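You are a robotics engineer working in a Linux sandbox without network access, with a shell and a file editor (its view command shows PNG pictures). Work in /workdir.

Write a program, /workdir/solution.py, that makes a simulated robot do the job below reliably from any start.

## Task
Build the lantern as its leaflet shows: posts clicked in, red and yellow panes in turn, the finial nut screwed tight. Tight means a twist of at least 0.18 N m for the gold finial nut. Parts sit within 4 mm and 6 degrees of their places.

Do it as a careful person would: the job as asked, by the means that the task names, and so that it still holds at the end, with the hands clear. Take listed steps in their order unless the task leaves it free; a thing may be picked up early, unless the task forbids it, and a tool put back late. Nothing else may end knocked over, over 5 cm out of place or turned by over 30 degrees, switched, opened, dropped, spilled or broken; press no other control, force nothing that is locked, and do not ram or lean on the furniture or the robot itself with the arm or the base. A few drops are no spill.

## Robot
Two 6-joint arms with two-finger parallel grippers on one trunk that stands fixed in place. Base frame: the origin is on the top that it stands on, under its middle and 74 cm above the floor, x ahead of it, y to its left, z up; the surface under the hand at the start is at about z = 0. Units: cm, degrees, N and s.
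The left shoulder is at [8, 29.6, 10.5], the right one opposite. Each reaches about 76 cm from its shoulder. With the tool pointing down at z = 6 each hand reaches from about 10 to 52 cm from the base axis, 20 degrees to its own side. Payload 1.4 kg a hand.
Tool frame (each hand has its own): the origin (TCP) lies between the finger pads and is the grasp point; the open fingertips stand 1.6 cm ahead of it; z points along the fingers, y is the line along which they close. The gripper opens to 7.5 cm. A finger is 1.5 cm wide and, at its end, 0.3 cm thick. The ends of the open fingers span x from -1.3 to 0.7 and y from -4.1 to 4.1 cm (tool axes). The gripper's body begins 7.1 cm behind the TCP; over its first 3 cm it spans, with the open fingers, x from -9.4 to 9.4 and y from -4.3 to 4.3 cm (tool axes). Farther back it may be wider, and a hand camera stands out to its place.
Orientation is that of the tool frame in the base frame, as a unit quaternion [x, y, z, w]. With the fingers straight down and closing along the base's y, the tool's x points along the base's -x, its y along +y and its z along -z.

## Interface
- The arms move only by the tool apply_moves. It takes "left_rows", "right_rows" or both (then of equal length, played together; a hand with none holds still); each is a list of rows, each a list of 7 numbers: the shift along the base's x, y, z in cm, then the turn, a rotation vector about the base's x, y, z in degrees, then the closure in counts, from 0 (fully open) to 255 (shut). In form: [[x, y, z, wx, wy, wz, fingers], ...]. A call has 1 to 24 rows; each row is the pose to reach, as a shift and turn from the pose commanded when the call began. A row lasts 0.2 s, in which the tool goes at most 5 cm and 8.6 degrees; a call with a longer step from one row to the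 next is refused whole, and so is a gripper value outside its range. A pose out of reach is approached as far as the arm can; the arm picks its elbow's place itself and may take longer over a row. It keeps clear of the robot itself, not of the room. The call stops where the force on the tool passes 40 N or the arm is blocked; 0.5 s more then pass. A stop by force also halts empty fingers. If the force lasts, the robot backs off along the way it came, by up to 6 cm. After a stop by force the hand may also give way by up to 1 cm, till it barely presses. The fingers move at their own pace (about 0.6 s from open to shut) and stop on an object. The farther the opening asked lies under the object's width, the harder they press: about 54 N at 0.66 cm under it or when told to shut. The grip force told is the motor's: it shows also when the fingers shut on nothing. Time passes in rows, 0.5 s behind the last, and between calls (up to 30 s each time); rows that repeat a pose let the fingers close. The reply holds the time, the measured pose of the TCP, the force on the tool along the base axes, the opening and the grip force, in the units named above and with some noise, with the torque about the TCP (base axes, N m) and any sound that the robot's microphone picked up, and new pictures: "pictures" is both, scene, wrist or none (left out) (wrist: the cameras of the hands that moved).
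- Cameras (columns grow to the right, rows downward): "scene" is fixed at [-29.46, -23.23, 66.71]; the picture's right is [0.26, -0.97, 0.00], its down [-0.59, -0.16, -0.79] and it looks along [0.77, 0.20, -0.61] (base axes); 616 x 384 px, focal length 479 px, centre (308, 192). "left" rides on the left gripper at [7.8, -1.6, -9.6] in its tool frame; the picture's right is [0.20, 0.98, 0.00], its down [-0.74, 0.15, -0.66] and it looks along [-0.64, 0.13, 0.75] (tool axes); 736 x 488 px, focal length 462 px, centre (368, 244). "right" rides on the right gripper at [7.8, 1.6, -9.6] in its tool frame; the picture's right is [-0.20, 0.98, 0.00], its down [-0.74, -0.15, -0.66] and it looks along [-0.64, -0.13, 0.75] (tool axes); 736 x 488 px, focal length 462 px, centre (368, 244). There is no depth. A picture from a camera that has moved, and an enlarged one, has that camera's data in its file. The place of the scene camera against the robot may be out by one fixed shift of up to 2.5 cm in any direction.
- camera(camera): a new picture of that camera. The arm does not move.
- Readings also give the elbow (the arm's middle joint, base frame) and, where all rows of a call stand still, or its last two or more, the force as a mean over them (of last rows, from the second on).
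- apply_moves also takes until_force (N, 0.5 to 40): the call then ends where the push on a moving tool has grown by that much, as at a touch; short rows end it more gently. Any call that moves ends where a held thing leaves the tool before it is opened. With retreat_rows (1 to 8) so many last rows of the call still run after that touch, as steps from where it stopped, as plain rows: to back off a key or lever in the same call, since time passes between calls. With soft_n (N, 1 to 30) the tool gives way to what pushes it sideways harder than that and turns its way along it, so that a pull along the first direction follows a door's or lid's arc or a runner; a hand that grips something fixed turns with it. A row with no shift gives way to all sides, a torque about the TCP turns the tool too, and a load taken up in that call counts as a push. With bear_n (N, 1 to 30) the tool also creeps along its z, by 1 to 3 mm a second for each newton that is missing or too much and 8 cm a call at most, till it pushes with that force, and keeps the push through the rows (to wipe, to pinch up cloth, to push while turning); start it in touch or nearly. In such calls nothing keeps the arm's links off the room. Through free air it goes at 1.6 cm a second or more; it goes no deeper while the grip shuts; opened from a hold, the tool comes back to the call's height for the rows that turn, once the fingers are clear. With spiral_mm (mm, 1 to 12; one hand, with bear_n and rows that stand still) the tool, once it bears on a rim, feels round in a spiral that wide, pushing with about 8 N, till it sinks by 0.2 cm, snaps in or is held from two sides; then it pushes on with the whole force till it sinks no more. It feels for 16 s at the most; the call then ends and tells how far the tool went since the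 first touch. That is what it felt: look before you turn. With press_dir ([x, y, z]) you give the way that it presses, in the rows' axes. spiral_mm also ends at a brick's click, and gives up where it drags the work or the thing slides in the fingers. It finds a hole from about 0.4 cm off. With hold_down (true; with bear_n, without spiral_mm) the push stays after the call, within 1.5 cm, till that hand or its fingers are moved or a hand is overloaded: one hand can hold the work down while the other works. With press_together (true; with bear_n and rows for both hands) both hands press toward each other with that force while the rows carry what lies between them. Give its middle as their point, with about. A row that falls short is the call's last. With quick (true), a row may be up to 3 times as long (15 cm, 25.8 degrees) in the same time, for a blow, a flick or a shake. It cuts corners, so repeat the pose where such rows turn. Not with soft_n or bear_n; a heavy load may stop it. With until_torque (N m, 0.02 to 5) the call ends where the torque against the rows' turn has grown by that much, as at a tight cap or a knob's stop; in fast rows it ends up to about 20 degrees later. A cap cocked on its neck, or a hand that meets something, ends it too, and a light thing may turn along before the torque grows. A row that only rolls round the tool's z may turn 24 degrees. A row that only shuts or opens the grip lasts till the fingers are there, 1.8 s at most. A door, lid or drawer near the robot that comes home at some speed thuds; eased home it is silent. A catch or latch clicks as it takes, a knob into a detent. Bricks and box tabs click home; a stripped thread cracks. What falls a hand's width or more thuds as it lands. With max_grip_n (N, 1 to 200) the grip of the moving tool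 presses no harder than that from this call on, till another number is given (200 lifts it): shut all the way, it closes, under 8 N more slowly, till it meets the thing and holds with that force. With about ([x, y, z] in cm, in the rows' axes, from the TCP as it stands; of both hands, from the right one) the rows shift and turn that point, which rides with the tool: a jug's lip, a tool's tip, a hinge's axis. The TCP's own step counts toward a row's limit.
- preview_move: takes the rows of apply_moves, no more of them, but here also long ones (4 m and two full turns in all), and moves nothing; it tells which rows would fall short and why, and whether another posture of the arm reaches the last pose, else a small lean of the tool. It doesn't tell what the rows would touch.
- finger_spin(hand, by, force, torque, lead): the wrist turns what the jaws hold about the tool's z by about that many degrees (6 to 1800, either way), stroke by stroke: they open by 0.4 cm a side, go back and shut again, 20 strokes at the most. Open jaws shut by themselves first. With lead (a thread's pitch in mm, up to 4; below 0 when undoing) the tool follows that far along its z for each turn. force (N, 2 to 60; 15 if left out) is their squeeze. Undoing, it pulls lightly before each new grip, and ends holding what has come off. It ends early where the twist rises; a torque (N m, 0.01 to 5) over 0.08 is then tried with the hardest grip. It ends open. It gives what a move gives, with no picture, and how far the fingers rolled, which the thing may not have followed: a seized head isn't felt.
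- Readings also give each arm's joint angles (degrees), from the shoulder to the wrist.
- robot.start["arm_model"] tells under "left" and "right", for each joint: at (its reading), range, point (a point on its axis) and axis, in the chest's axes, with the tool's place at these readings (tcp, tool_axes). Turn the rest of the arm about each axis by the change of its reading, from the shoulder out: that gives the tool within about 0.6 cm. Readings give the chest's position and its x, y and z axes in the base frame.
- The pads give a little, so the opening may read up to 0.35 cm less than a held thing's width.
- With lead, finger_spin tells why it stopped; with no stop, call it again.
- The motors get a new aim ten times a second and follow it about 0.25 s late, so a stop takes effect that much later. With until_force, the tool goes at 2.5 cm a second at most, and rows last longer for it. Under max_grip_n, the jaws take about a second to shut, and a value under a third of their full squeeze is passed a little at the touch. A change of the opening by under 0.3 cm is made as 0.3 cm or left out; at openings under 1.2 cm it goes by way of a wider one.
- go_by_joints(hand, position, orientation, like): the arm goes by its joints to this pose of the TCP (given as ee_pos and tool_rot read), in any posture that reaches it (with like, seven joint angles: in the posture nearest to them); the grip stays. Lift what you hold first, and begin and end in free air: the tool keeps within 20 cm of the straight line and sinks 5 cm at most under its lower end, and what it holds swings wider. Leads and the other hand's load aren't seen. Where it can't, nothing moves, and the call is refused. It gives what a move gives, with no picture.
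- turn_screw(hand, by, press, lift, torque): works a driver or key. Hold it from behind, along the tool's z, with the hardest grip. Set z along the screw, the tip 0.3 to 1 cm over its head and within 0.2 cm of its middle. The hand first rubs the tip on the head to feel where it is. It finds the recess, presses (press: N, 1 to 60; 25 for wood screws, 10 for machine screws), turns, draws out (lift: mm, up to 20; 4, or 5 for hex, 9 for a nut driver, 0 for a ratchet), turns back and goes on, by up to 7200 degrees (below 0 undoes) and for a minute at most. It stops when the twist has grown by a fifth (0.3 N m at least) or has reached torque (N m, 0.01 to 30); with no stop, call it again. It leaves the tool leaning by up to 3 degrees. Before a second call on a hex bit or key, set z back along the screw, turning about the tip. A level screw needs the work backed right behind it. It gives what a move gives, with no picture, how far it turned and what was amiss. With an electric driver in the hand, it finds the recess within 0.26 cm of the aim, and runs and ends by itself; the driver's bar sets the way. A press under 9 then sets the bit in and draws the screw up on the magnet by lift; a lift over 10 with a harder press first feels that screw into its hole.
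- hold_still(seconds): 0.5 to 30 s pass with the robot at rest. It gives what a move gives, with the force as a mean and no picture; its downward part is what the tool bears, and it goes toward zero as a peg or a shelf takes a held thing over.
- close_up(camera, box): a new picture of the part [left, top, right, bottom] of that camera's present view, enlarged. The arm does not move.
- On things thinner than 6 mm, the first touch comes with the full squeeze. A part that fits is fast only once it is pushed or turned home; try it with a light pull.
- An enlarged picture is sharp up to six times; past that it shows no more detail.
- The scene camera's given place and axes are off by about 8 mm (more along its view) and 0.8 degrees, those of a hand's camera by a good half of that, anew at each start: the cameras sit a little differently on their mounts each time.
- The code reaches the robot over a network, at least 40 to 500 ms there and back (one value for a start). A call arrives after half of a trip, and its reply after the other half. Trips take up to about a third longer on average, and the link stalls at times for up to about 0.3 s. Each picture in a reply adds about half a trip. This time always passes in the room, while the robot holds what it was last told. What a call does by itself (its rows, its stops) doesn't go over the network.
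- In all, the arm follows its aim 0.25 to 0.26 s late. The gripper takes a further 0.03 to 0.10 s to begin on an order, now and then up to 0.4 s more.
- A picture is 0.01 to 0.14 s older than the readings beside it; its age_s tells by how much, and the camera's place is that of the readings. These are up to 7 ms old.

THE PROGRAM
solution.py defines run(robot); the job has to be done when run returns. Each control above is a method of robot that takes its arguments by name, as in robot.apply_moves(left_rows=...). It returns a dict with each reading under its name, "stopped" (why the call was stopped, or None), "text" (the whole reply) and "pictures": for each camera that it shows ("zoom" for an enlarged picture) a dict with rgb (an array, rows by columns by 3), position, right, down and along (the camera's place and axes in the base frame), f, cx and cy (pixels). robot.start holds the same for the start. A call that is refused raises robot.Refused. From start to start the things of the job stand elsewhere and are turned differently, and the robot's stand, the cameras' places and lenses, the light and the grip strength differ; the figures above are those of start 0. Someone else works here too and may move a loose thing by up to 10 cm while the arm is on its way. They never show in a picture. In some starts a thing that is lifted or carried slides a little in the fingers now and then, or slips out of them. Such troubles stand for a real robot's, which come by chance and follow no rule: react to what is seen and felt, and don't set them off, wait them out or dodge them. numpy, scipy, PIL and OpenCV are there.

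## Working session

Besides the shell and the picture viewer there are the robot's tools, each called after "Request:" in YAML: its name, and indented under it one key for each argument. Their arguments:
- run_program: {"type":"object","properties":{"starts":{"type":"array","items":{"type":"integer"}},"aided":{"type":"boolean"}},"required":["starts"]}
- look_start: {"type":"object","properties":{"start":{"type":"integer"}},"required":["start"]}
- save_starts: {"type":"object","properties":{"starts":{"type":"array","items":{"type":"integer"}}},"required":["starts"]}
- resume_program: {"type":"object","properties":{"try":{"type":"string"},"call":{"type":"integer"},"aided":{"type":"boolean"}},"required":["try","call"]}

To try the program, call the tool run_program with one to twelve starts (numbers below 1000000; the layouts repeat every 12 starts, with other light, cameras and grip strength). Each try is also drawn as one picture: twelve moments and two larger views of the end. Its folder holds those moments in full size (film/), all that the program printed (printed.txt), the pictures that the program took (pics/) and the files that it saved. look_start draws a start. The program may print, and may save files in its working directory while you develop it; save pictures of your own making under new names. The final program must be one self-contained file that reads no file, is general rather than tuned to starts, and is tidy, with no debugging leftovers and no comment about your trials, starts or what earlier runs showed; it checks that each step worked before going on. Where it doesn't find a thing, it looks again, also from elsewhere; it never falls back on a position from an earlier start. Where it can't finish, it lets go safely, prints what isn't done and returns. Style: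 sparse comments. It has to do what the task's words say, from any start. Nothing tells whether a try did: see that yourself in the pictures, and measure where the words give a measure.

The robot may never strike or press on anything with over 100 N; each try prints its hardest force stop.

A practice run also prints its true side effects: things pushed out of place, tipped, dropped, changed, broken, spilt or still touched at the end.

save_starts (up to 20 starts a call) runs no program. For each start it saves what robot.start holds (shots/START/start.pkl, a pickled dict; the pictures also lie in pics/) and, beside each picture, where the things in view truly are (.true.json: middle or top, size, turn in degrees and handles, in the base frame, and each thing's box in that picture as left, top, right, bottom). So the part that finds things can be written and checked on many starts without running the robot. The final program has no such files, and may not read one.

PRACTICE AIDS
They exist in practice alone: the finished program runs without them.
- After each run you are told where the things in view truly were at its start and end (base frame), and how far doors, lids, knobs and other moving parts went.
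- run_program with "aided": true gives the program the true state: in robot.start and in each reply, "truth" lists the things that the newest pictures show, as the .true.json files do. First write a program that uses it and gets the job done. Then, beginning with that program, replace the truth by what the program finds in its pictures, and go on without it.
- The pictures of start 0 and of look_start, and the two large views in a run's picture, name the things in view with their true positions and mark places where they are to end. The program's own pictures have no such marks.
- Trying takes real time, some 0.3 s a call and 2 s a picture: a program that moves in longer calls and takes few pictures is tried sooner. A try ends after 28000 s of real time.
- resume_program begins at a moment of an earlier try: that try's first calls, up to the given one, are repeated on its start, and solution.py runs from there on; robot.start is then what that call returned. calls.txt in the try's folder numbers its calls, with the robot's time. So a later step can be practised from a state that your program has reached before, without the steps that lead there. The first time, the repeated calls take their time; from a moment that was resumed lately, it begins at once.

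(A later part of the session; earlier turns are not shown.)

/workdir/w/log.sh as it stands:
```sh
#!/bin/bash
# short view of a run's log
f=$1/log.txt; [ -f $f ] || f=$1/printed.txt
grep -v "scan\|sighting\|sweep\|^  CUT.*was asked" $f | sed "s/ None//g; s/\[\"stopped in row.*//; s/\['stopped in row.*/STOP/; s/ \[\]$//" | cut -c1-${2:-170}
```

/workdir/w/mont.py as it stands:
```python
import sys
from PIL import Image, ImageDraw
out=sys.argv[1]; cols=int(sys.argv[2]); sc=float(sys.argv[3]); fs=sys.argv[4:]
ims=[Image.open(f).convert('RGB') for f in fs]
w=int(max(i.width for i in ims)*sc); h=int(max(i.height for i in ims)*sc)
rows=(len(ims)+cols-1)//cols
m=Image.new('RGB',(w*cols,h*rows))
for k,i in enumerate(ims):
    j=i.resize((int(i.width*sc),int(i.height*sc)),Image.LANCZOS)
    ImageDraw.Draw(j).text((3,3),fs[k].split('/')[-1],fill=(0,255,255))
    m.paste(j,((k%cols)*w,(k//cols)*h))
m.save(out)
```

```bash
cd /workdir && wc src/*.py && cat src/g_job.py
```

```text
   143    684   4583 src/a_kin.py
    88    717   5303 src/b_shapes.py
   308   1840  14695 src/c_vision.py
   461   3044  24208 src/d_arm.py
   168   1148   8889 src/e_find.py
   260   2073  15719 src/e_plan.py
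   279   1754  14483 src/f_survey.py
   573   3486  29974 src/g_job.py
    11     43    352 src/h_run.py
  2291  14789 118206 total


# ----------------------------------------------------------------- handling

# Points that the watching hand should see, from the mouth of each seat.
SIGHTS = {"post": [(0, 0, 0.2), (0, 0, 0.9), (0, 0, 2), (0, 0, 5)], "ring": [(0, 0, -6), (0, 0, -0.5), (0, 0, 0.5), (0, 0, 2)],
          "red": [(x, 0, z) for x in (-2.2, 2.2) for z in (0.3, 1, 4, 8)], "nut": [(0, 0, z) for z in (-0.4, 0.5, 1.5, 3)],
          "roof": [(0, 0, -7), *lathe([(1.5, 10)], 6), *lathe([(-11, 10)], 3)]}
SIGHTS["yellow"] = SIGHTS["red"]
IN_GRIP_PUSH, THUMB_PUSH, TWIST, PITCH = 26, 40, 0.3, 0.125
ASIDE = 0.17 * np.array([(0, 0), (1, 0), (-1, 0), (0, 1), (0, -1), (2, 0), (-2, 0), (1, 1), (-1, -1), (1, -1), (-1, 1)])


def in_grip(part):
    """What is known of a part's pose in the fingers: it can slide and swing between them."""
    A = np.kron(np.eye(2), part.T[:3, :3])
    cov = np.linalg.inv(A.T @ spread([0.2, 0.04, 0.2], [0.7, 0.5, 0.7]) @ A)
    about, pinch = part.T[1, :3], inv(part.T)[:3, 3]
    sway = rad(3) * np.r_[np.cross(pinch, about), about]
    cov[5, 5] += rad(4) ** 2 * (part.kind == "roof")
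    return part.T.copy(), np.linalg.inv(cov + np.outer(sway, sway))


def trace_slide(fit, part):
    """Fits anew a part that has slid or swung far in the fingers."""
    start, tried = fit.free[part][0], []
    for sway, slide in product((0, -9, 9, -18, 18), (0, -0.7, 0.7, -1.4, 1.4, -2)):
        part.T = pose(R=ry(sway)) @ start @ pose((0, 0, slide))
        share, length = Fit([(view, [part]) for view, _ in fit.looks], {part: in_grip(part)}, fit.things).refine((0.5, 0.25)).support()
        tried.append((share * length / (length + 8), part.T))
    part.T = max(tried, key=lambda trial: trial[0])[1]
    fit.free[part] = in_grip(part)
    fit.refine((0.5, 0.25, 0.15))


class Job:
    def __init__(self, robot):
        self.robot, self.room = robot, Room(robot)
        self.survey, self.base, self.steps, self.plan = Survey(self.room), None, [], None
        self.fumbles = self.retries = 0

    def fix(self, arms, anchor, cm, loose=None, glance=False):
        """Looks with these hands and refines their poses, the anchor's and those of the parts on it or in a hand."""
        family = self.room.family(anchor)
        held = [arm.held for arm in arms if arm.held]
        free = {arm.hand: (arm.hand.T.copy(), spread(0.4 * cm, 0.6 * cm)) for arm in arms}
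        free.update({part: in_grip(part) for part in held})
        free.update({part: (part.rest, spread(0.3, 4) if part is loose else spread(0.1, 1)) for part in family if part.parent})
        free[anchor] = resting(anchor, 0.4 * cm, 12 * cm) if anchor.kind == "nut" or anchor.axis[2] < 0.9 else resting(anchor, 0.15, 0.6)
        views = [arm.look(extent(family + held, 1.5)) for arm in arms]
        close = [arm.look(extent(held, 1)) for arm in arms if held and not arm.held and cm <= 0.5]
        fit = Fit([(view, family + held) for view in views + close], free, self.room.in_sight())
        before = {node: node.T for node in free}
        keep(self, fit)  #D
        coarse = Fit([(view, family) for view in views], free, fit.things)
        fit.best_of(lambda: fit.refine([c for c in (1.2, 0.8, 0.5) if c <= cm] + [0.25, 0.15]),
                    lambda: coarse.rough(1.5 * cm) and fit.refine())
        for part in held:
            if fit.support([part])[0] < 0.6 and not glance:
                report(self, fit, "before slid")  #D
                trace_slide(fit, part)
        report(self, fit, ("glance " if glance else "fix ") + anchor.kind)  #D
        (share, length), least = fit.support(family), 0.55 if cm > 0.5 else 0.45
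        wrong = any(s < least - 0.1 and n > 25 for s, n in (fit.support(family, view) for view in views))
        if glance or wrong or share < least or length < 15:
            for node, T in before.items():
                node.T = T
            if wrong or not glance:
                raise Trouble(f"the {anchor.kind} is not seen where it was")
        for arm in arms:
            arm.trust()
        return fit

    def glance(self, arm, anchor):
        """A check on the way that the anchor is still there."""
        return lambda: arm.sees(arm.hand.T, extent([anchor])).any() and self.fix([arm], anchor, 1.2, glance=True)

    def vantage(self, arm, work, q, points):
        """Rates postures q of the other arm for watching the points while this arm goes through the postures work."""
        other = self.room.other(arm)
        T, gap = other.true(q)[0], other.clearance(q, 7.5, beside=[*work, arm.q])
        eye = (T @ other.camera.T)[:, :3, 3]
        shut, wide = other.sees(T, points), other.sees(T, points, True)
        shown = np.where((wide.sum(1) > shut.sum(1))[:, None], wide, shut)
        sight = points + unit(eye[:, None] - points)[:, None] * np.arange(1, 22, 0.4)[:, None, None]
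        B, r = arm.balls(work[-1:], cargo=False)
        coarse = sight[:, ::2]
        shown &= (cdist(coarse.reshape(-1, 3), B[0]) > r + 0.2).all(1).reshape(coarse.shape[:3]).all(1)
        for thing in self.room.things:
            if arm.hand not in thing.chain() and norm(thing.place - points[0]) < 30:
                shown &= (gap_to(thing, sight) > 0.1).all(1) | (gap_to(thing, points) < 0)
        way, across = unit(points.mean(0) - eye), arm.true(work[-1])[0][:3, 1]
        score = (8 * shown.mean(1) + 4 * np.minimum(np.abs(way @ across), 0.8) - norm(points.mean(0) - eye, axis=1) / 20
                 - 2 * np.abs(way[:, 2] + 0.55) + np.minimum(gap, 3.5) / 2 + np.minimum(other.lowest(q), 16) / 5
                 - 2 * np.maximum(np.abs(q[:, 0]) - 1, 0))
        return score - (gap < 2) * (14 - 3 * gap), gap > 1.8

    def watch(self, arm, anchor, points, poses):
        """Sets the other hand where its camera sees the points while this one works at the poses, if there is a way."""
        other, work = self.room.other(arm), arm.solve(np.array(poses))[0]
        q = other.lookouts(points.mean(0))
        q = np.r_[other.q[None], q[np.argsort(-other.clearance(q, 7.5, beside=work[-1:]))[:200]]]
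        score, safe = self.vantage(arm, work, q, points)
        for scatter in (0.2, 0.15, 0.1):
            more = np.repeat(q[np.argsort(-score)[:15]], 10, 0) + other.random.normal(0, scatter, (150, 6))
            more = np.clip(more, *EASY)
            q, score, safe = (np.concatenate(x) for x in zip((q, score, safe), (more, *self.vantage(arm, work, more, points))))
        order = np.argsort(-score)
        T = other.true(q[order[safe[order]]])[0]
        print("  watch", len(T), score.max().round(1), (T[:1] @ other.camera.T)[:, :3, 3].round(), deg(q[order[0]]).round())  #D
        there = other.travel_to_one(T, self.glance(other, anchor))
        if there and other.sees(other.hand.T, points, True).sum() > other.sees(other.hand.T, points).sum():
            other.jaws(7.5)
        return there

    def spares(self, planner, many=False):
        kind = planner.part.kind
        if kind in ("ring", "roof", "nut"):
            return planner.table_seats(many)
        free = [seat for seat in self.room.seats if seat.takes(planner.part)]
        slots = [seat.twin() for seat in free if seat.holder is self.base and many and kind != "post"]
        flat = planner.table_seats(many) if planner.part.parent is None else []
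        return slots + flat + [seat for seat in free if seat.holder is not self.base]

    def best_move(self, parts, seat):
        """Of these parts the one to take for the seat, and the plan for its next move; or None."""
        planners = [Planner(self.room, part) for part in parts]
        plans = [planner.direct(seat) for planner in planners]
        for many in (False, True):
            for k, planner in enumerate(planners if max((plan.score for plan in plans), default=0) < 2 else []):
                plan = planner.detour(seat, self.spares(planner, many))
                if plan and plan.score - 3 > plans[k].score:
                    plans[k] = plan._replace(score=plan.score - 3)
        moves = [(part, plan) for part, plan in zip(parts, plans) if plan.score > -np.inf]
        return max(moves, key=lambda move: move[1].score, default=None)

    def choose(self, seat):
        """The next move for this seat. Parts that lie about or are at a stopover come before those in the racks.

        A part on the table that the fingers can't get at is first shoved into the open; then there is no move yet.
        A slot that no pane can be brought to gets one from another slot.
        """
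        parts = [part for part in self.room.of(seat.kind) if part not in [s.part for s in self.steps]]
        about = [part for part in parts if part.parent in (None, self.base)]
        move = self.best_move(about, seat) if self.fumbles < 3 else None
        self.fumbles %= 3
        if not move and any(self.shove(part) for part in about if part.parent is None):
            return None
        move = move or self.best_move([part for part in parts if part not in about], seat)
        if not move and parts and seat.kind in PRINT:
            move = self.best_move([s.part for s in self.steps if s.kind == seat.kind and s.part], seat)
        if not move:
            raise Trouble(f"no way to grasp the {seat.kind} and bring it in" if parts else f"no {seat.kind} is to be seen")
        return move

    def shove(self, part):
        """Pushes a part toward open table with the shut fingertips; tells whether there was a way to."""
        push = Planner(self.room, part).shove()
        if not push:
            return False
        arm, T, shift = push
        print("SHOVE", part.kind, arm.name, T[:3, 3], shift)  #D
        self.park(self.room.other(arm))
        arm.jaws(0)
        arm.travel(backed(shifted(T, 0.4 * UP), 5))
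        if arm.slide(shifted(T, 0.8 * UP), 0.8, until_force=20):
            arm.settle(shifted(T, 0.6 * UP), 0.15, 2)
            self.touch(arm, lambda d=(0, 0, 0): shifted(T, d), 0)
            arm.nudge(max(arm.lag() - 0.1, 0) * UP)
            arm.nudge(shift, 0.5, until_force=20)
            show(arm, f"shoved {(arm.hand.T - T)[:3, 3].round(1)}")  #D
        part.T = shifted(part.T, (arm.hand.T - T)[:3, 3] * (1, 1, 0))
        arm.slide(shifted(arm.hand.T, 3 * UP - 0.7 * unit(shift)))
        self.room.lose(part)
        self.look_over()
        return True

    def look_over(self):
        self.park(*self.room.arms)
        self.survey.review()

    def onward(self, arm, seats):
        """A new plan for the part that is already in the hand: into one of these seats, a spare one, or onto the table.

        The more often this grasp has failed, the sooner the part is put down.
        """
        planner, self.retries = Planner(self.room, arm.held), self.retries + 1
        choices = seats, self.spares(planner), self.spares(planner, True), planner.table_seats(True, (30, 60, 90))
        for seats in choices[3 if self.retries > 3 else self.retries // 3:]:
            plans = [planner.as_held(arm, self.plan.hold, s) for s in seats if not s.part]
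            if plans and max(plan.score for plan in plans) > -np.inf:
                return max(plans, key=lambda plan: plan.score)
        raise Trouble(f"no place to bring the {arm.held.kind} to")

    def approach(self, part, plan):
        """Brings the open hand before the part, whose frame is first turned into the like one that the plan means."""
        arm, anchor, spin = plan.arm, part.chain()[-1], inv(part.world()) @ plan.pick @ inv(plan.grasp)
        part.T, part.rest = part.T @ spin, part.rest @ spin
        self.park(self.room.other(arm))
        arm.jaws(plan.hold.opening)
        arm.travel(backed(plan.pick, 5), self.glance(arm, anchor))
        self.fix([arm], anchor, 1.2)
        if arm.solve(np.array([backed(part.world() @ plan.grasp, cm) for cm in (0, 1.5)]))[1].min() < 1:
            raise Trouble(f"the {part.kind} lies otherwise than planned")

    def grasp(self, part, plan):
        arm, hold, goal = plan.arm, plan.hold, lambda d=(0, 0, 0): shifted(part.world() @ plan.grasp, d)
        self.approach(part, plan)
        try:
            if not (arm.slide(backed(goal(), 1.5)) and arm.settle(backed(goal(), 1.5), 0.15, 1)):
                raise Trouble(f"the hand was stopped near the {part.kind}")
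            seen = self.fix([arm], part.chain()[-1], 0.5).support([part])[0]
            feels = bool(hold.low) and not part.parent
            T = goal(feels * (0.7 - hold.low) * UP)
            if not ((part.parent or arm.nudge(T[:3, 3] - arm.hand.place, 0.3, until_force=25)) and arm.settle(T, 0.1, 3)):
                self.fumbles = 3
                raise Trouble(f"the hand was stopped at the {part.kind}")
            if feels:
                self.touch(arm, goal, hold.low)
            if arm.lag() > 0.5:
                arm.nudge((arm.lag() - 0.2) * UP)
            arm.jaws(0, max_grip_n=hold.grip)
            show(arm, "closed")  #D
            if not max(hold.width - 0.5, 0.15) < arm.width < hold.width + 0.4:
                if seen < 0.4:
                    self.room.lose(part)
                raise Trouble(f"the fingers did not get the {part.kind}")
        except Trouble:
            self.withdraw(plan)
            raise

    def take(self, part, plan):
        arm = plan.arm
        self.fumbles += 1
        self.grasp(part, plan)
        self.fumbles = self.retries = 0
        self.room.unseat(part)
        part.attach(arm.hand)
        part.T[1, 3] -= apply(part.T, (0, 0, plan.hold.height))[1]
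        arm.held, arm.span = part, arm.width
        arm.nudge((0, 0, 3), 0.7)

    def withdraw(self, plan):
        plan.arm.jaws(plan.hold.opening)
        plan.arm.slide(backed(plan.arm.hand.T, 5))

    def aim(self, part, plan):
        """A function that gives the tool's pose with the part at a shift from its seat."""
        seat = plan.seat
        now = inv(seat.node.world()) @ plan.place @ part.T
        wanted = min(seat.poses, key=lambda T: apart(T, now)[1])
        if seat.holder and TURNS[part.kind] > 6:
            wanted = wanted @ pose(R=rz(heading((inv(wanted) @ now)[:3, 0])))
        return lambda d=(0, 0, 0): shifted(seat.node.world() @ wanted @ inv(part.T), d)

    def sight(self, arm, holder, cm):
        """Both hands look at the held part and at where it is to go."""
        fit = self.fix([arm, self.room.other(arm)], holder, cm)
        if fit.support([arm.held])[0] < 0.4:
            raise Trouble(f"the {arm.held.kind} is not seen well in the fingers")

    def hover(self, plan, goal, aside=(0, 0)):
        """Brings the part just over the mouth of its seat, or a little aside of it; gives the goal so shifted."""
        arm, over = plan.arm, plan.seat.shifts()[-1]
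< truncated lines 275-280 >
...     if norm(arm.hand.place - goal(over)[:3, 3] - before) < 0.25 and apart(arm.hand.T, goal(over))[1] < 2:
                break
        aside = rz(heading(arm.hand.place - self.room.other(arm).camera.place))[:, :2] @ aside
        arm.steady(goal(over + aside))
        return lambda d=(0, 0, 0): goal(aside + d)

    def lower(self, arm, goal, z, step=0.4, **options):
        """Lowers the part to z over its seat; tells whether it followed."""
        force = arm.force[2]
        ran = arm.nudge(goal((0, 0, z))[:3, 3] - arm.hand.place, step, **options)
        show(arm, f"lower {z:.1f} at {(arm.hand.T - goal())[:3, 3].round(2)}")  #D
        return ran and (arm.hand.T - goal())[2, 3] - z < (0.45 if arm.force[2] - force < 4 else 0.28)

    def creep(self, arm, goal, z):
        """Like lower, but in small steps that each steer the part's foot back over its seat."""
        foot, lag, height = arm.held.T[:3, 3], arm.lag(), lambda: (arm.hand.T - goal())[2, 3]
        for _ in range(8):
            miss = apply(arm.to_read(goal()), foot) - apply(arm.reading, foot)
            if not arm.nudge((*miss[:2] / 2, -0.2)) or arm.lag() - lag > 0.45 or height() < z + 0.15:
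                break
        show(arm, f"creep {z:.1f} at {(arm.hand.T - goal())[:3, 3].round(2)}")  #D
        return height() < z + 0.35

    def seek(self, arm, goal):
        """Feels round for the rod with a part that hangs on it, for as long as the part sinks; tells whether it is down."""
        heights = [np.inf, (arm.hand.T - goal())[2, 3]]
        while 0.5 < heights[-1] < heights[-2] - 0.5:
            arm.play([arm.command] * 2, bear_n=10, spiral_mm=4, press_dir=[0, 0, -1])
            show(arm, f"seek at {(arm.hand.T - goal())[:3, 3].round(2)}")  #D
            arm.command = arm.reading.copy()
            heights.append((arm.hand.T - goal())[2, 3])
        return heights[-1] < 0.5

    def enter(self, plan, goal):
        """Lowers the part into its seat. After a miss it aims aside, first along the watching camera's sight."""
        arm, seat = plan.arm, plan.seat
        arm.clicked = False
        for aside in ASIDE * (1.7 if seat.kind == "roof" else 1):
            aimed, within = self.hover(plan, goal, aside), max(seat.mouth - 0.8, 0)
            if self.creep(arm, aimed, within) if seat.kind in PRINT else self.lower(arm, aimed, within, 0.3):
                for z in (1, -0.05) if seat.kind == "ring" else (-0.05,):
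                    self.lower(arm, aimed, z, 0.5, until_force=18)
            if (arm.hand.T - goal())[2, 3] < 0.5 or seat.kind == "roof" and self.seek(arm, goal):
                return aimed()
            arm.slide(goal(seat.shifts()[-1]), 0.5)
        raise Trouble(f"the {seat.kind} does not go in")

    def press(self, arm, T, most):
        """Presses straight down over the pose T till a click is heard, and eases off."""
        for _ in range(16):
            if arm.clicked or arm.force[2] > most or arm.hand.place[2] < T[2, 3] - 0.5:
                break
            ran = arm.settle(pose((*T[:2, 3], arm.hand.place[2] - 0.3), T[:3, :3]), 0, 1)
            show(arm, f"press at {(arm.hand.T - T)[:3, 3].round(2)} {apart(arm.hand.T, T)[1]:.1f}")  #D
            if not ran:
                break
        arm.slide(arm.hand.T, 0.5)

    def thumb(self, arm, post):
        """Presses a post home with the shut fingertips."""
        back = arm.hand.T
        tip = apply(pose(R=back[:3, :3]), [(-0.4, 0, 1.4), (0.65, 0, 1.4)])
        goal = lambda z: pose(apply(post.world(), (0, 0, 9 + z)) - tip[np.argmin(tip[:, 2])], back[:3, :3])
        arm.jaws(0, max_grip_n=200)
        arm.slide(goal(1.2))
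        arm.settle(goal(0.6), 0.08)
        arm.clicked = False
        self.press(arm, goal(0), THUMB_PUSH)
        arm.slide(goal(1.2), 0.5)
        arm.slide(back)

    def let_go(self, plan, T, loose=False):
        """Notes that the part is now in its seat, at T."""
        part, plan.arm.held = plan.arm.held, None
        part.parent, part.T, plan.seat.part, plan.seat.loose = None, T, part, loose
        part.attach(plan.seat.holder)
        part.rest = part.T.copy()

    def confirm(self, plan):
        """Sees that the part sits in its seat."""
        seat, part = plan.seat, plan.seat.part
        fit = self.fix([plan.arm, self.room.other(plan.arm)], seat.holder, 0.8, loose=part)
        middle = (0, 0, BULK[part.kind][-1][3] / 2)
        cm, degrees = norm(apply(part.T, middle) - apply(part.rest, middle)), angle(part.axis, UP)
        if part.kind == "roof":
            degrees = 2 * apart(part.T, part.rest)[1]
        print("  confirm", part.kind, np.round(fit.support([part]), 2), round(cm, 2), round(degrees, 1), true_of(self, part))  #D
        if fit.support([part])[0] < 0.45 or cm > 0.6 or degrees > 8:
            if fit.support([part])[0] < 0.6:
                self.room.lose(part)
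            seat.part, part.rest = None, part.T.copy()
            raise Trouble(f"the {part.kind} does not sit right")

    def set_down(self, part, plan):
        arm, seat, goal = plan.arm, plan.seat, self.aim(part, plan)
        self.park(self.room.other(arm))
        arm.travel(goal(seat.shifts()[0]))
        if arm.slide(goal(seat.shifts()[-1]), 0.5, until_force=20):
            self.lower(arm, goal, -0.15, 0.3)
        self.let_go(plan, goal() @ part.T if seat.settled is None else seat.node.world() @ seat.settled)
        self.withdraw(plan)

    def put(self, part, plan):
        arm, seat, goal = plan.arm, plan.seat, self.aim(part, plan)
        if not seat.holder:
            return self.set_down(part, plan)
        points = apply(seat.node.world(), np.array(SIGHTS[part.kind]) + (0, 0, seat.mouth))
        poses = [backed(goal(), 5), *(move @ goal() for move in seat.moves()), goal((0, 0, seat.mouth))]
        self.park(self.room.other(arm))
        arm.travel(goal(seat.shifts()[0]), self.glance(arm, seat.holder))
        if not self.watch(arm, seat.holder, points, poses):
            arm.park()
            self.watch(arm, seat.holder, points, poses)
            arm.travel(goal(seat.shifts()[0]))
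        self.sight(arm, seat.holder, 1.2)
        clicks = part.kind == "post" and seat.holder is self.base
        try:
            for d in seat.shifts()[:-1]:
                arm.settle(goal(d), 0.2, 2)
            if part.kind == "nut":
                return self.thread(plan, goal)
            home = self.enter(plan, goal)
            if clicks:
                self.press(arm, home, IN_GRIP_PUSH)
        except Trouble:
            if arm.held:
                for d in seat.shifts()[::-1]:
                    arm.slide(goal(d), 0.8)
            raise
        self.let_go(plan, goal() @ part.T, clicks and not arm.clicked)
        self.withdraw(plan)
        self.confirm(plan)

    def touch(self, arm, goal, below=0.2):
        """Lowers the tool toward the goal till it bears on something; gives its pose there."""
        lag, force, height = arm.lag(), arm.force[2], lambda: (arm.hand.T - goal())[2, 3]
        for _ in range(14):
            ran = arm.settle(goal((0, 0, height() - 0.15)), 0, 1)
            show(arm, f"touch {(arm.hand.T - goal())[:3, 3].round(2)}")  #D
            if not ran or arm.lag() - lag > 0.3 or arm.force[2] > max(force, 2) + 9 or height() < -below:
                break
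        return goal((0, 0, height()))

    def stroke_ends(self, arm, T, centre):
        """How far the hand can turn from the pose T about the rod, clockwise and back."""
        q, room = arm.solve(orbit(T, centre, np.arange(-130, 131, 5)))
        ok = (room > 5) & (np.abs(q[:, 4]) < 1.2) & (arm.clearance(q, 4.6, False, self.room.family(self.base)) > 0.5)
        on, back = (5 * np.argmin(np.r_[side, False]) for side in (ok[25::-1], ok[27:]))
        on = min(on, max(65, 130 - back))
        return -on, min(back, 130 - on)

    def thread(self, plan, goal):
        """Starts the nut on the rod, and tries with a light pull whether it has caught."""
        arm, nut = plan.arm, plan.arm.held
        for aside in ASIDE:
            aimed = self.hover(plan, goal, aside)
            arm.nudge((0, 0, 0.4))
            free, T = arm.lag(), self.touch(arm, aimed)
            centre = (T @ nut.T)[:3, 3]
            end, start = self.stroke_ends(arm, T, centre)
            end = max(end, -FIRST_TURN)
            arm.swing(shifted(T, -0.2 * UP), centre, end, until_torque=TWIST)
            show(arm, f"first turn {end} {start} free {free:.2f}")  #D
            arm.slide(shifted(orbit(T, centre, end), 0.5 * UP))
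            show(arm, "pull")  #D
            if arm.lag() < free - 0.17:
                arm.slide(orbit(T, centre, end))
                self.let_go(plan, orbit(T, centre, end) @ nut.T, True)
                return self.screw(plan, T)
            arm.swing(shifted(T, 0.5 * UP), centre, min(start, 30))
            arm.swing(shifted(T, 0.8 * UP), centre, 0)
        raise Trouble("the nut does not catch on the thread")

    def tighten(self, arm, T, centre, end, friction):
        """Turns the nut on in small steps; tells whether its twist, less the joints' friction, came up to TWIST."""
        for degrees in np.arange(arm.turned(T) - 2, end - 5, -2)[:12]:
            arm.play([arm.to_read(orbit(T, centre, degrees))] * 2)
            show(arm, f"tighten {degrees:.0f} {friction:.2f}")  #D
            if arm.torque[2] - friction > TWIST:
                print(f"The nut's twist is {arm.torque[2] - friction:.2f} N m.")
                return True
        return False

    def screw(self, plan, T):
        """Screws the nut tight in strokes from the tool pose T. It bears down a little, so that the base does not turn along."""
        arm, seat, nut = plan.arm, plan.seat, plan.seat.part
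        centre, top, turned, friction, tight = nut.place, nut.T[2, 3], 0, [0.1], False
        other = self.room.other(arm)
        level = T = shifted(T, (centre[2] + plan.hold.height - apply(T, (0, 0, 1.2))[2]) * UP)
        arm.jaws(plan.hold.opening)
        try:
            other.travel_to_one(other.parking()[None])
            end, start = self.stroke_ends(arm, T, centre)
            print("  strokes", end, start, centre)  #D
            while not tight:
                if turned > 9 * 360 or start - end < 40:
                    raise Trouble("the nut does not come tight")
                nut.T[2, 3] = nut.rest[2, 3] = max(top - turned / 360 * PITCH, NUT_SEAT)
                level = shifted(T, (max(nut.T[2, 3], min(top, NUT_SEAT + 0.35)) - top) * UP)
                arm.swing(level, centre, start)
                arm.settle(orbit(level, centre, start), 0.1, 1)
                arm.jaws(0, max_grip_n=plan.hold.grip)
                bearing = shifted(level, -0.3 * UP)
                ran = 2.1 < arm.width < 3.1 and arm.swing(bearing, centre, end, until_torque=0.22)
                show(arm, f"turn {start - arm.turned(T):.0f} {turned:.0f}")  #D
                if not 2.1 < arm.width < 3.1:
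                    raise Trouble("the nut is not between the fingers")
                if ran and arm.torque[2] < np.median(friction) + 0.15:
                    friction.append(arm.torque[2])
                else:
                    tight = self.tighten(arm, bearing, centre, end, np.median(friction))
                    peek(self, "tightened")  #D
                turned += max(start - arm.turned(T), 20)
                arm.jaws(plan.hold.opening)
        finally:
            arm.jaws(plan.hold.opening)
            arm.swing(level, centre, 0)
            self.withdraw(plan)
        nut.T[2, 3] = nut.rest[2, 3] = NUT_SEAT
        seat.loose = False
        self.confirm(plan)

    def secure(self, seat):
        """Comes back to a post that has not clicked, or to a nut that is not tight."""
        part = seat.part
        self.plan = plan = Planner(self.room, part).in_place(seat)
        if plan.score == -np.inf:
            raise Trouble(f"no way to get at the {part.kind}")
        if part.kind == "nut":
            self.grasp(part, plan)
            return self.screw(plan, plan.arm.hand.T)
        self.approach(part, plan)
        for _ in range(2):
            self.thumb(plan.arm, part)
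            seat.loose = not plan.arm.clicked
            self.confirm(plan)
            if not seat.loose:
                return
        print("A post was pressed hard, but no click was heard.")
        seat.loose = False

    def park(self, *arms):
        """Parks these arms; if one finds no way, the other arm makes room first."""
        for arm in arms:
            try:
                arm.park()
            except Trouble:
                self.room.other(arm).make_room()
                arm.park()

    def open_seats(self):
        return [seat for seat in self.steps if not seat.part or seat.loose]

    def advance(self, seat):
        """One move toward filling this seat."""
        part = self.plan and self.plan.arm.held
        if part:
            self.plan = self.onward(self.plan.arm, [seat] if self.plan.hold.use == "final" and part.kind == seat.kind else [])
        elif seat.part:
            return self.secure(seat)
        else:
            move = self.choose(seat)
            if not move:
                return
            part, self.plan = move
            tell_plan(self, seat)  #D
            self.take(part, self.plan)
        self.put(part, self.plan)

    def build(self):
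        """Goes through the leaflet. After a setback, and at the end, it looks everything over."""
        self.base = self.base or self.survey.begin()
        self.steps = self.steps or lantern_seats(self.base, self.room.arms)
        self.room.seats += [s for s in self.steps if s not in self.room.seats]
        moves, unsure = Counter(), False
        while unsure or self.open_seats():
            seat = next(iter(self.open_seats()), None)
            moves[seat] += 1
            if moves[seat] > 24:
                raise Trouble("too many setbacks")
            try:
                if unsure:
                    self.look_over()
                    unsure = False
                else:
                    checkpoint(self)  #D
                    self.room.whim = np.clip(0.4 * (moves[seat] - 3), 0, 2)
                    self.advance(seat)
                    unsure = not self.open_seats()
            except (Trouble, ValueError, self.robot.Refused) as trouble:
                traceback.print_exc() if not isinstance(trouble, Trouble) else 0  #D
                print("Setback:", trouble)
                unsure = True

    def leave(self):
        """Sets down what a hand still holds, and takes the hands clear."""
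        for _ in range(3):
            try:
                if self.plan and self.plan.arm.held:
                    self.plan = self.onward(self.plan.arm, [])
                    self.put(self.plan.arm.held, self.plan)
                return self.park(*self.room.arms)
            except (Trouble, ValueError, self.robot.Refused) as trouble:
                print("Setback:", trouble)
```

```bash
cd /workdir && w/log.sh runs/056_start364 220 | sed -n '133,215p'
```

```text
CHECKPOINT 336 t=492
RED  [ 17.1 -11.4   1.1] 11.0 right lean 20.0 20.0
  [341] fix pane rack: 1.00:53 all 0.99:239 palm(2.3,0.6) pane rack(0.2,0.1)
  [344] fix pane rack: 1.00:66 all 0.98:318 palm(0.6,0.2) pane rack(0.3,0.1)
  [346] closed right lag [-3.1  0.4 -0.1] F [1.3 0.1 1.6] tq [ 0.06  0.03 -0.01] w 0.32
  watch 582 13.4 [[38. 14. 21.]] [-33.  -5. 103.  53. -41.  98.]
  [353] fix base: 0.94:207/0.71:72 all 0.90:602 | 0.87:117/0.94:44 all 0.87:445 palm(2.7,0.5) palm(2.3,0.2) red(1.0,2.2) base(0.1,0.1)
  [359] fix base: 0.98:219/0.52:28 all 0.92:565 | 0.87:110/0.92:32 all 0.85:410 | 0.91:191/0.94:69 all 0.86:656 palm(0.9,0.1) palm(0.4,0.2) red(0.2,0.7) base(0.3,0.1)
  miss [0.09 0.85]
  [365] creep 0.7 at [-0.01 -0.01  1.37] right lag [-0.6 -1.1  5.9] F [ 0.5 -2.7 16.8] tq [-0.24  0.03  0.06] w 0.29
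  [371] fix base: 0.96:219/0.53:29 all 0.90:571 | 0.85:108/0.97:29 all 0.86:405 | 0.92:191/0.96:69 all 0.85:690 palm(0.9,0.2) palm(0.4,0.1) red(0.6,0.8) base(0.3,0.0)
  miss [0.17 0.8 ]
  [383] creep 0.7 at [-0.05 -0.05  1.4 ] right lag [-2.2  0.1  5.9] F [ 0.2 -2.6 17.4] tq [0.14 0.04 0.03] w 0.29
  [388] fix base: 0.96:223/0.39:30 all 0.90:573 | 0.85:109/0.91:31 all 0.85:395 | 0.90:192/0.93:101 all 0.87:703 palm(1.1,0.2) palm(0.5,0.1) red(0.3,0.2) base(0.3,0.0)
  miss [0.1  0.39]
  [396] creep 0.7 at [-0.02  0.03  1.24] right lag [-2.7 -1.1  6.4] F [-1.3 -3.7 20.1] tq [0.23 0.14 0.04] w 0.32
  [401] fix base: 0.97:226/0.44:34 all 0.90:583 | 0.88:108/0.94:28 all 0.85:405 | 0.92:200/0.83:76 all 0.83:698 palm(0.5,0.1) palm(0.2,0.0) red(0.2,0.1) base(0.2,0.0)
  miss [0.12 0.3 ]
  [409] creep 0.7 at [-0.06 -0.01  1.23] right lag [-3.4 -2.1  6.4] F [-3.  -4.8 19.7] tq [0.21 0.17 0.01] w 0.32
  [414] fix base: 0.97:223/0.40:31 all 0.91:575 | 0.86:108/0.94:30 all 0.86:394 | 0.91:193/0.93:102 all 0.87:704 palm(0.7,0.1) palm(0.6,0.1) red(0.3,0.2) base(0.1,0.0)
  miss [0.1  0.46]
  [425] creep 0.7 at [-0.06  0.03  1.23] right lag [-2.2 -0.9  6.3] F [ 0.5 -3.5 23.6] tq [0.25 0.07 0.02] w 0.32
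  [429] fix base: 0.96:224/0.39:35 all 0.90:580 | 0.86:109/0.97:28 all 0.84:407 | 0.91:195/0.94:67 all 0.83:690 palm(1.0,0.2) palm(0.6,0.1) red(0.3,0.2) base(0.2,0.1)
  miss [0.11 0.16]
  [441] creep 0.7 at [-0.05 -0.09  1.34] right lag [-3.7 -1.2  5.6] F [-1.6 -1.8 17.9] tq [ 0.17  0.09 -0.01] w 0.32
  [446] fix base: 0.97:221/0.40:34 all 0.90:572 | 0.85:109/0.91:30 all 0.84:407 | 0.92:193/0.94:69 all 0.85:690 palm(0.4,0.1) palm(0.2,0.1) red(0.7,0.5) base(0.1,0.1)
  miss [0.09 0.52]
  [454] creep 0.7 at [-0.03 -0.03  1.35] right lag [-2.1 -0.2  5. ] F [-0.9 -2.8 17.5] tq [0.18 0.06 0.04] w 0.29
  [459] fix base: 0.95:226/0.70:36 all 0.90:582 | 0.85:108/1.00:26 all 0.86:394 | 0.92:201/1.00:79 all 0.87:675 palm(1.0,0.1) palm(0.6,0.1) red(2.3,1.4) base(0.3,0.0)
  miss [0.14 1.77]
  [471] creep 0.7 at [0.07 0.06 0.63] right lag [-0.3  1.5  1.6] F [0.8 2.2 0.7] tq [-0.02  0.03  0.  ] w 0.29
  [472] lower -0.1 at [-0.04  0.05  0.06] right lag [-0.7  2.1  2.7] F [2.  1.7 5.9] tq [-0.13  0.05  0.  ] w 0.29
  [476] fix base: 0.95:209 all 0.95:551 | 0.84:108 all 0.84:395 palm(1.3,0.2) palm(0.5,0.1) base(0.2,0.0)
  confirm red [ 0.97 64.44] 0.1 0.9
CHECKPOINT 476 t=633
RED  [ 26.8 -16.3   1.1] 10.4 right lean 15.0 15.0
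  [481] fix pane rack: 0.96:79 all 0.96:262 palm(1.4,0.7) pane rack(0.1,0.0)
  [484] fix pane rack: 0.96:70 all 0.98:272 palm(1.3,0.2) pane rack(0.6,0.1)
  [487] closed right lag [-4.7 -0.8  1.3] F [-0.6  0.8  0.7] tq [-0.01  0.03 -0.02] w 0.32
  watch 563 14.1 [[10.  9. 29.]] [-47.  -9. 108.  56. -46. -35.]
  [493] fix base: 0.95:162/0.80:73 all 0.91:463 | 0.89:204/0.98:47 all 0.92:493 palm(2.9,0.3) palm(2.0,0.4) red(1.2,2.8) base(0.1,0.1)
  [500] fix base: 0.96:210/0.71:27 all 0.89:502 | 0.84:191/1.00:36 all 0.90:464 | 0.71:215/0.94:127 all 0.87:737 palm(1.0,0.3) palm(0.8,0.0) red(0.6,0.3) base(0.1,0.1)
  miss [0.14 0.49]
  [508] creep 0.7 at [-0.04 -0.04  1.41] right lag [-4.1 -0.6  5.4] F [-2.3 -1.4 16.5] tq [ 0.16 -0.19  0.  ] w 0.32
  [512] fix base: 0.97:211/0.74:26 all 0.90:497 | 0.84:192/1.00:40 all 0.91:472 | 0.74:212/0.94:127 all 0.88:735 palm(0.3,0.1) palm(0.2,0.1) red(0.2,0.2) base(0.2,0.1)
  miss [0.06 0.42]
  [519] creep 0.7 at [-0.07 -0.09  1.39] right lag [-4.5 -1.9  5.4] F [-2.4 -1.3 18.4] tq [ 0.16 -0.19 -0.07] w 0.32
  [523] fix base: 0.97:212/0.74:26 all 0.90:498 | 0.85:191/0.98:42 all 0.90:471 | 0.73:219/0.94:130 all 0.87:741 palm(0.3,0.1) palm(0.1,0.1) red(0.2,0.2) base(0.1,0.0)
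  miss [0.05 0.55]
  [531] creep 0.7 at [ 0.02 -0.09  1.42] right lag [-3.  -1.1  6.4] F [ 0.3 -1.1 20. ] tq [-0.27  0.33  0.02] w 0.32
  [535] fix base: 0.96:211/0.71:27 all 0.89:505 | 0.83:190/1.00:41 all 0.90:473 | 0.73:220/0.94:127 all 0.87:742 palm(0.9,0.1) palm(0.4,0.1) red(0.2,0.2) base(0.3,0.1)
  miss [0.15 0.59]
  [547] creep 0.7 at [0.05 0.01 1.42] right lag [-3.3 -0.8  4.7] F [-0.4 -1.6 15. ] tq [ 0.14 -0.15  0.01] w 0.32
  [553] fix base: 0.96:211/0.64:24 all 0.90:496 | 0.85:197/0.98:39 all 0.90:473 | 0.75:221/0.95:123 all 0.88:733 palm(0.9,0.1) palm(0.4,0.1) red(0.1,0.2) base(0.3,0.1)
  miss [0.14 0.51]
  [565] creep 0.7 at [-0.13 -0.03  1.23] right lag [-5.  -2.   6.1] F [-0.4 -2.2 22.4] tq [-0.18  0.3   0.04] w 0.32
  [570] fix base: 0.96:212/0.70:26 all 0.89:507 | 0.83:193/0.96:26 all 0.89:441 | 0.71:220/0.91:126 all 0.86:737 palm(0.9,0.2) palm(0.4,0.1) red(0.5,0.4) base(0.3,0.1)
  miss [0.15 0.69]
  [578] creep 0.7 at [-0.03  0.05  1.29] right lag [-4.1 -2.5  6.2] F [-2.8 -1.6 19.7] tq [ 0.11 -0.21 -0.01] w 0.32
  [582] fix base: 0.97:213/0.67:26 all 0.89:497 | 0.85:194/0.98:39 all 0.90:471 | 0.75:222/0.92:125 all 0.88:729 palm(0.6,0.1) palm(0.2,0.0) red(0.3,0.4) base(0.3,0.1)
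  miss [0.13 0.45]
  [589] creep 0.7 at [-0.03 -0.07  1.28] right lag [-3.7 -2.5  5.5] F [-2.9 -1.6 19.7] tq [ 0.03 -0.13 -0.02] w 0.32
  [593] fix base: 0.96:212/0.79:28 all 0.91:506 | 0.83:193/1.00:36 all 0.89:463 | 0.75:215/0.91:125 all 0.87:728 palm(0.8,0.0) palm(0.4,0.1) red(0.2,0.1) base(0.2,0.1)
  miss [0.12 0.49]
  [601] creep 0.7 at [ 0.02 -0.01  1.27] right lag [-2.3 -1.5  6.4] F [-0.9 -0.7 22.1] tq [-0.38  0.35 -0.03] w 0.32
  [605] fix base: 0.97:213/0.79:28 all 0.91:501 | 0.85:195/0.98:41 all 0.91:472 | 0.73:225/0.91:128 all 0.87:742 palm(0.9,0.1) palm(0.3,0.0) red(0.5,0.4) base(0.3,0.1)
  miss [0.13 0.67]
  [614] creep 0.7 at [ 0.02 -0.07  1.3 ] right lag [-4.2 -0.8  6.2] F [-2.9 -3.5 19.4] tq [ 0.13 -0.23  0.04] w 0.32
  [619] fix base: 0.96:212/0.78:31 all 0.91:506 | 0.84:193/0.95:40 all 0.90:468 | 0.73:212/0.94:129 all 0.87:731 palm(0.4,0.1) palm(0.1,0.0) red(0.3,0.4) base(0.2,0.0)
  miss [0.05 0.49]
  [627] creep 0.7 at [-0.06 -0.02  1.28] right lag [-3.7 -0.8  6. ] F [-1.6 -1.2 17.7] tq [-0.15  0.07  0.01] w 0.32
  [631] fix base: 0.96:214/0.69:35 all 0.90:508 | 0.84:193/0.93:41 all 0.90:470 | 0.74:212/0.94:129 all 0.88:728 palm(0.3,0.1) palm(0.2,0.0) red(0.3,0.4) base(0.1,0.1)
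  miss [0.04 0.26]
  [639] creep 0.7 at [ 0.01 -0.08  1.27] right lag [-1.6 -0.8  6.1] F [-1.1 -0.9 21.3] tq [-0.2   0.2   0.02] w 0.32
Setback: the red does not go in
  review base 0.86 [0.1 0.1] [0.9 0.9 0.8 0.7 0.8 0.9 0.9 0.7 0.9]
  review pane rack 0.96 [0.2 0.1] [1.  1.  0.9 1.  1. ]
  review post rack 0.96 [0.4 0. ] [1.]
  review roof 0.97 [0.1 0.1] [1.]
  review nut 0.83 [0.2 0.1] [0.9]
CHECKPOINT 668 t=855
  watch 580 14.0 [[10.  9. 30.]] [-49. -10.  98.  77. -11. -47.]
  [673] fix base: 0.96:186/0.83:70 all 0.90:503 | 0.94:190/1.00:42 all 0.93:455 palm(2.2,0.1) palm(1.3,0.4) red(6.9,4.0) base(0.2,0.1)
```

```bash
cd /workdir && sed -n 268,284p src/g_job.py; cat w/t78.py; cat w/log.sh; cat w/x6.py | head -80
```

```text
            self.sight(arm, plan.seat.holder, 0.5)
            print("  miss", np.round(apart(arm.hand.T, goal(over)), 2), true_of(self, arm.held), true_of(self, plan.seat.holder))  #D
            if norm(arm.hand.place - goal(over)[:3, 3] - before) < 0.25 and apart(arm.hand.T, goal(over))[1] < 2:
                break
        aside = rz(heading(arm.hand.place - self.room.other(arm).camera.place))[:, :2] @ aside
        arm.steady(goal(over + aside))
        return lambda d=(0, 0, 0): goal(aside + d)

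    def lower(self, arm, goal, z, step=0.4, **options):
        """Lowers the part to z over its seat; tells whether it followed."""
        force = arm.force[2]
        ran = arm.nudge(goal((0, 0, z))[:3, 3] - arm.hand.place, step, **options)
        show(arm, f"lower {z:.1f} at {(arm.hand.T - goal())[:3, 3].round(2)}")  #D
        return ran and (arm.hand.T - goal())[2, 3] - z < (0.45 if arm.force[2] - force < 4 else 0.28)

    def creep(self, arm, goal, z):
        """Like lower, but in small steps that each steer the part's foot back over its seat."""
import sys
sys.path.insert(0,'w')
exec(open('w/lib.py').read())
run=sys.argv[1];tiles=[]
for n in map(int,sys.argv[2:]):
    fit,_=loadfit(run,n);fit.refine([0.5,0.25,0.15])
    v=fit.looks[1][0];base=[t for t in fit.looks[1][1] if t.kind=='base'][0];held=[t for t in fit.looks[1][1] if t.parent is not None and t.parent.kind=='palm'][0]
    slots=[pose(R=rz(a))@pose((APOTHEM,0,DECK),rz(90)) for a in range(30,360,60)]
    S=min(slots,key=lambda T:norm((base.world()@T)[:3,3]-held.place))
    loc=inv(base.world()@S)@held.world();print(n,loc[:3,3].round(2),deg(logm(loc[:3,:3])).round(1),(apply(loc,(0,0,9))).round(2))
    r=np.array([(-2.64,-.255,0),(2.64,-.255,0),(2.64,.255,0),(-2.64,.255,0)]);f=np.array([(-2.53,s*.195,0) for s in(1,)]+[(2.53,.195,0),(2.53,.195,9.1),(-2.53,.195,9.1)])
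    a=v.project(apply(base.world()@S,r))[0];b=v.project(apply(held.world(),f))[0];b2=v.project(apply(held.world(),f*(1,-1,1)))[0];c=b.mean(0).astype(int);k=5
    im=cv2.resize(np.uint8(255*(np.clip(v.rgb[c[1]-75:c[1]+75,c[0]-75:c[0]+75],0,255)/255)**.6),None,fx=k,fy=k,interpolation=cv2.INTER_CUBIC)
    for P,col in((a,(0,255,0)),(b,(0,255,255)),(b2,(0,255,255))): cv2.polylines(im,[np.round(((P-c+(75,75))+.5)*k-.5).astype(np.int32)],True,col,1)
    tiles.append(im)
Image.fromarray(np.hstack(tiles)).save('/tmp/m.png')
#!/bin/bash
# short view of a run's log
f=$1/log.txt; [ -f $f ] || f=$1/printed.txt
grep -v "scan\|sighting\|sweep\|^  CUT.*was asked" $f | sed "s/ None//g; s/\[\"stopped in row.*//; s/\['stopped in row.*/STOP/; s/ \[\]$//" | cut -c1-${2:-170}
class Done(BaseException): pass
_run=run
import builtins
def print(*a,**k):
    if 'offline' not in vars(TAP[0]):
        with open('log.txt','a') as f: builtins.print(*a,file=f)
    if str(a[0]).startswith(('Setback','Giving','Not done','The lantern','cpu','  PRESS','A post')): builtins.print(*[str(x)[:160] for x in a[:4]],'[%d]'%TAP[0].n)
_pe=traceback.print_exc
traceback.print_exc=lambda **k:print('Setback-TB',traceback.format_exc()[-1500:])
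def run(robot):
    robot=Tap(robot)
    try:
        if 'STATE' in globals():
            job=loads(zlib.decompress(base64.b64decode(STATE)),robot);robot.n=STATE_N
            fresh=globals().get('upgrade');fresh and fresh(job)
            job.build()
        else: _run(robot)
    except Done: pass
    except Exception: traceback.print_exc()
    print('cpu',round(time.process_time()),'MB',__import__('resource').getrusage(0).ru_maxrss//1024,'calls',robot.n,'pics',robot.pics,'t',robot.last['time'])
def peek(job,tag): pass
def nut_hook(*a): pass
```

```bash
cd /workdir && python3 w/t78.py runs/056_start364 500 523 && cp /tmp/m.png /tmp/m1.png && python3 w/t78.py runs/056_start364 359 459 && cp /tmp/m.png /tmp/m2.png; ls runs/056_start364 | grep "f0500\|f0359"
```

```text
500 [0.07 0.13 0.3 ] [0.5 0.1 0.2] [0.08 0.06 9.3 ]
523 [-0.04  0.1   0.42] [ 0.5  0.1 -0.3] [-0.02  0.03  9.42]
359 [0.06 0.   0.44] [  -0.3   -0.1 -179.2] [0.09 0.01 9.44]
459 [ 0.23 -0.12  0.53] [ -2.1   1.8 179.9] [0.02 0.06 9.53]
f0359_0_fix_base.jpg
f0359_1_fix_base.jpg
f0359_2_fix_base.jpg
f0500_0_fix_base.jpg
f0500_1_fix_base.jpg
f0500_2_fix_base.jpg
```

View /tmp/m1.png

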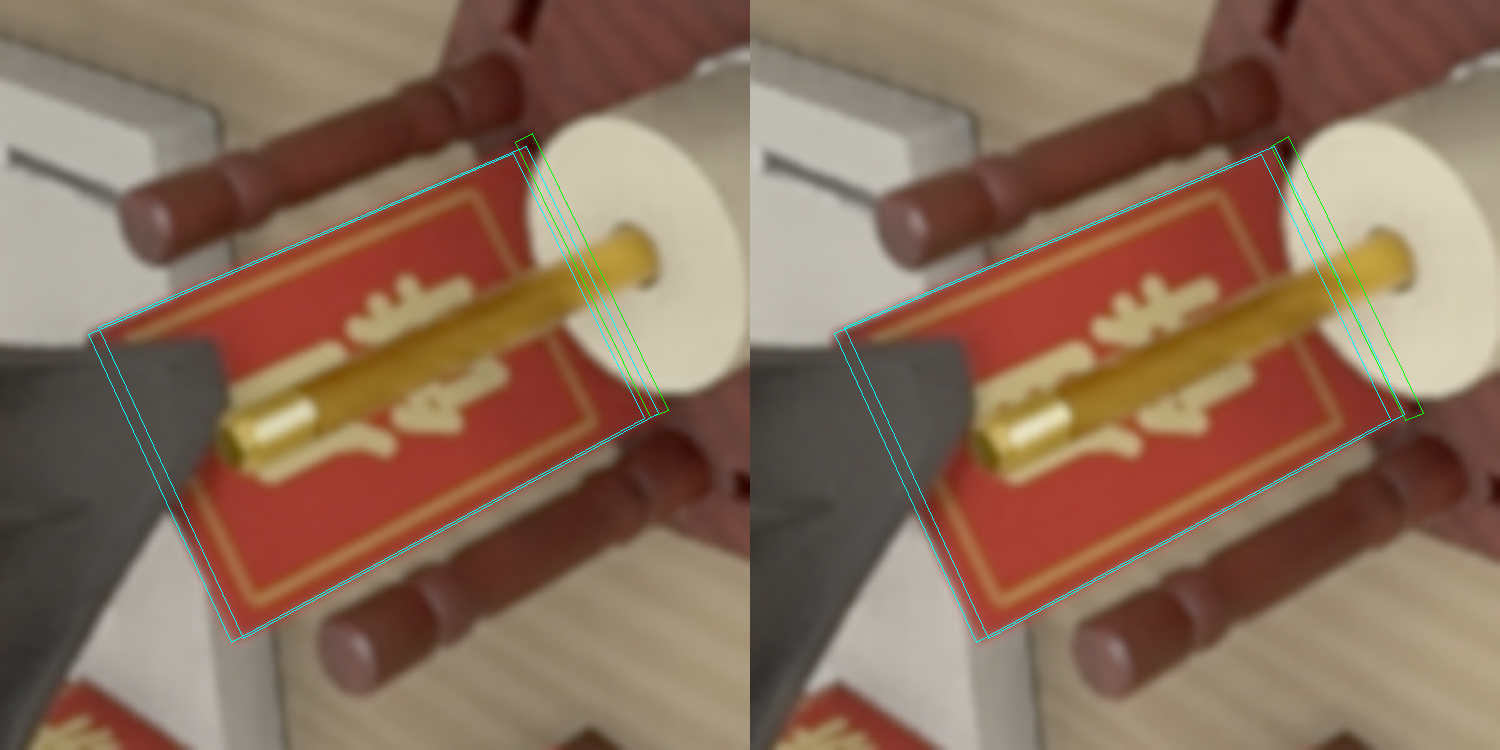

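View /tmp/m2.png

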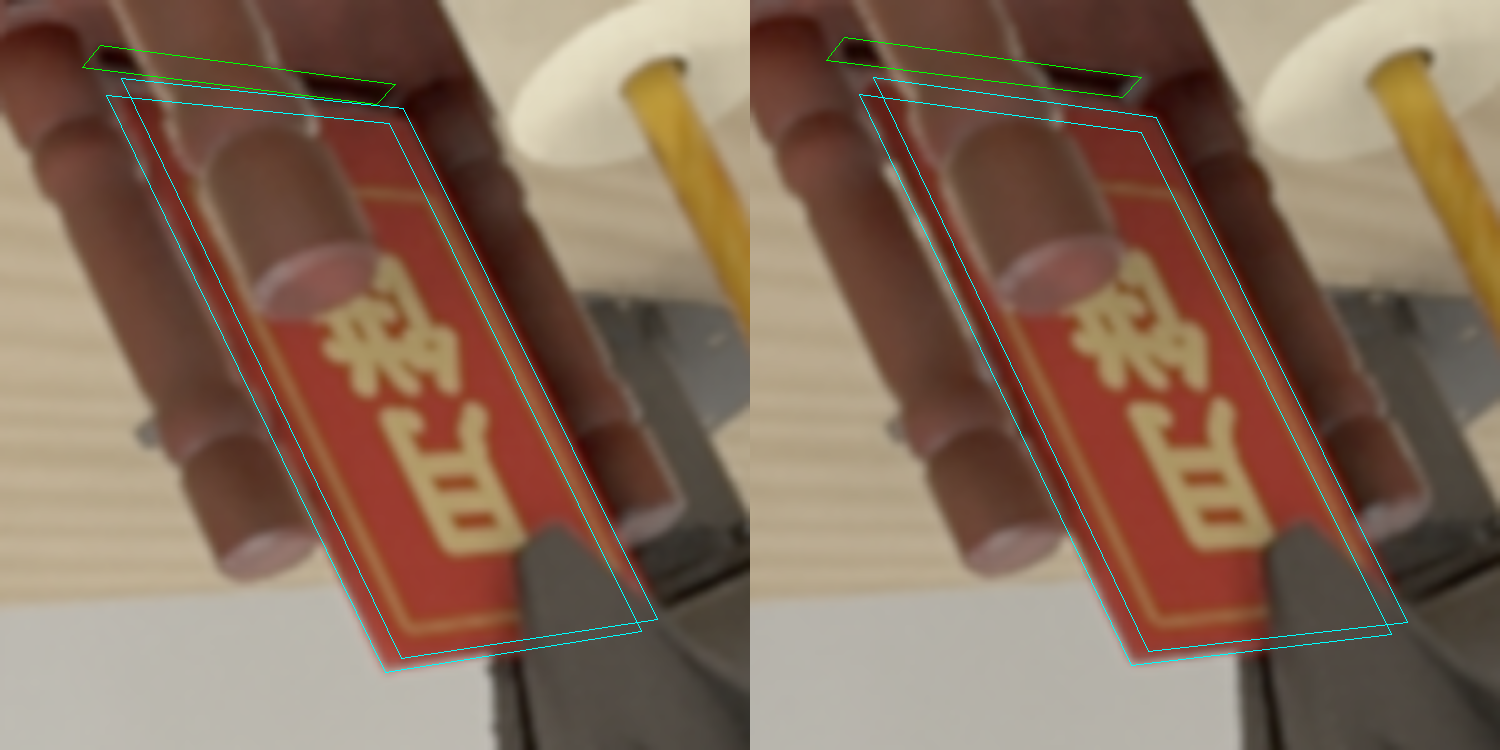

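```bash
cd /workdir && python3 w/mont.py /tmp/m.png 3 0.9 runs/056_start364/f0500_0_fix_base.jpg runs/056_start364/f0500_1_fix_base.jpg runs/056_start364/f0500_2_fix_base.jpg runs/056_start364/f0359_0_fix_base.jpg runs/056_start364/f0359_1_fix_base.jpg runs/056_start364/f0359_2_fix_base.jpg
```

```text
(no output)
```

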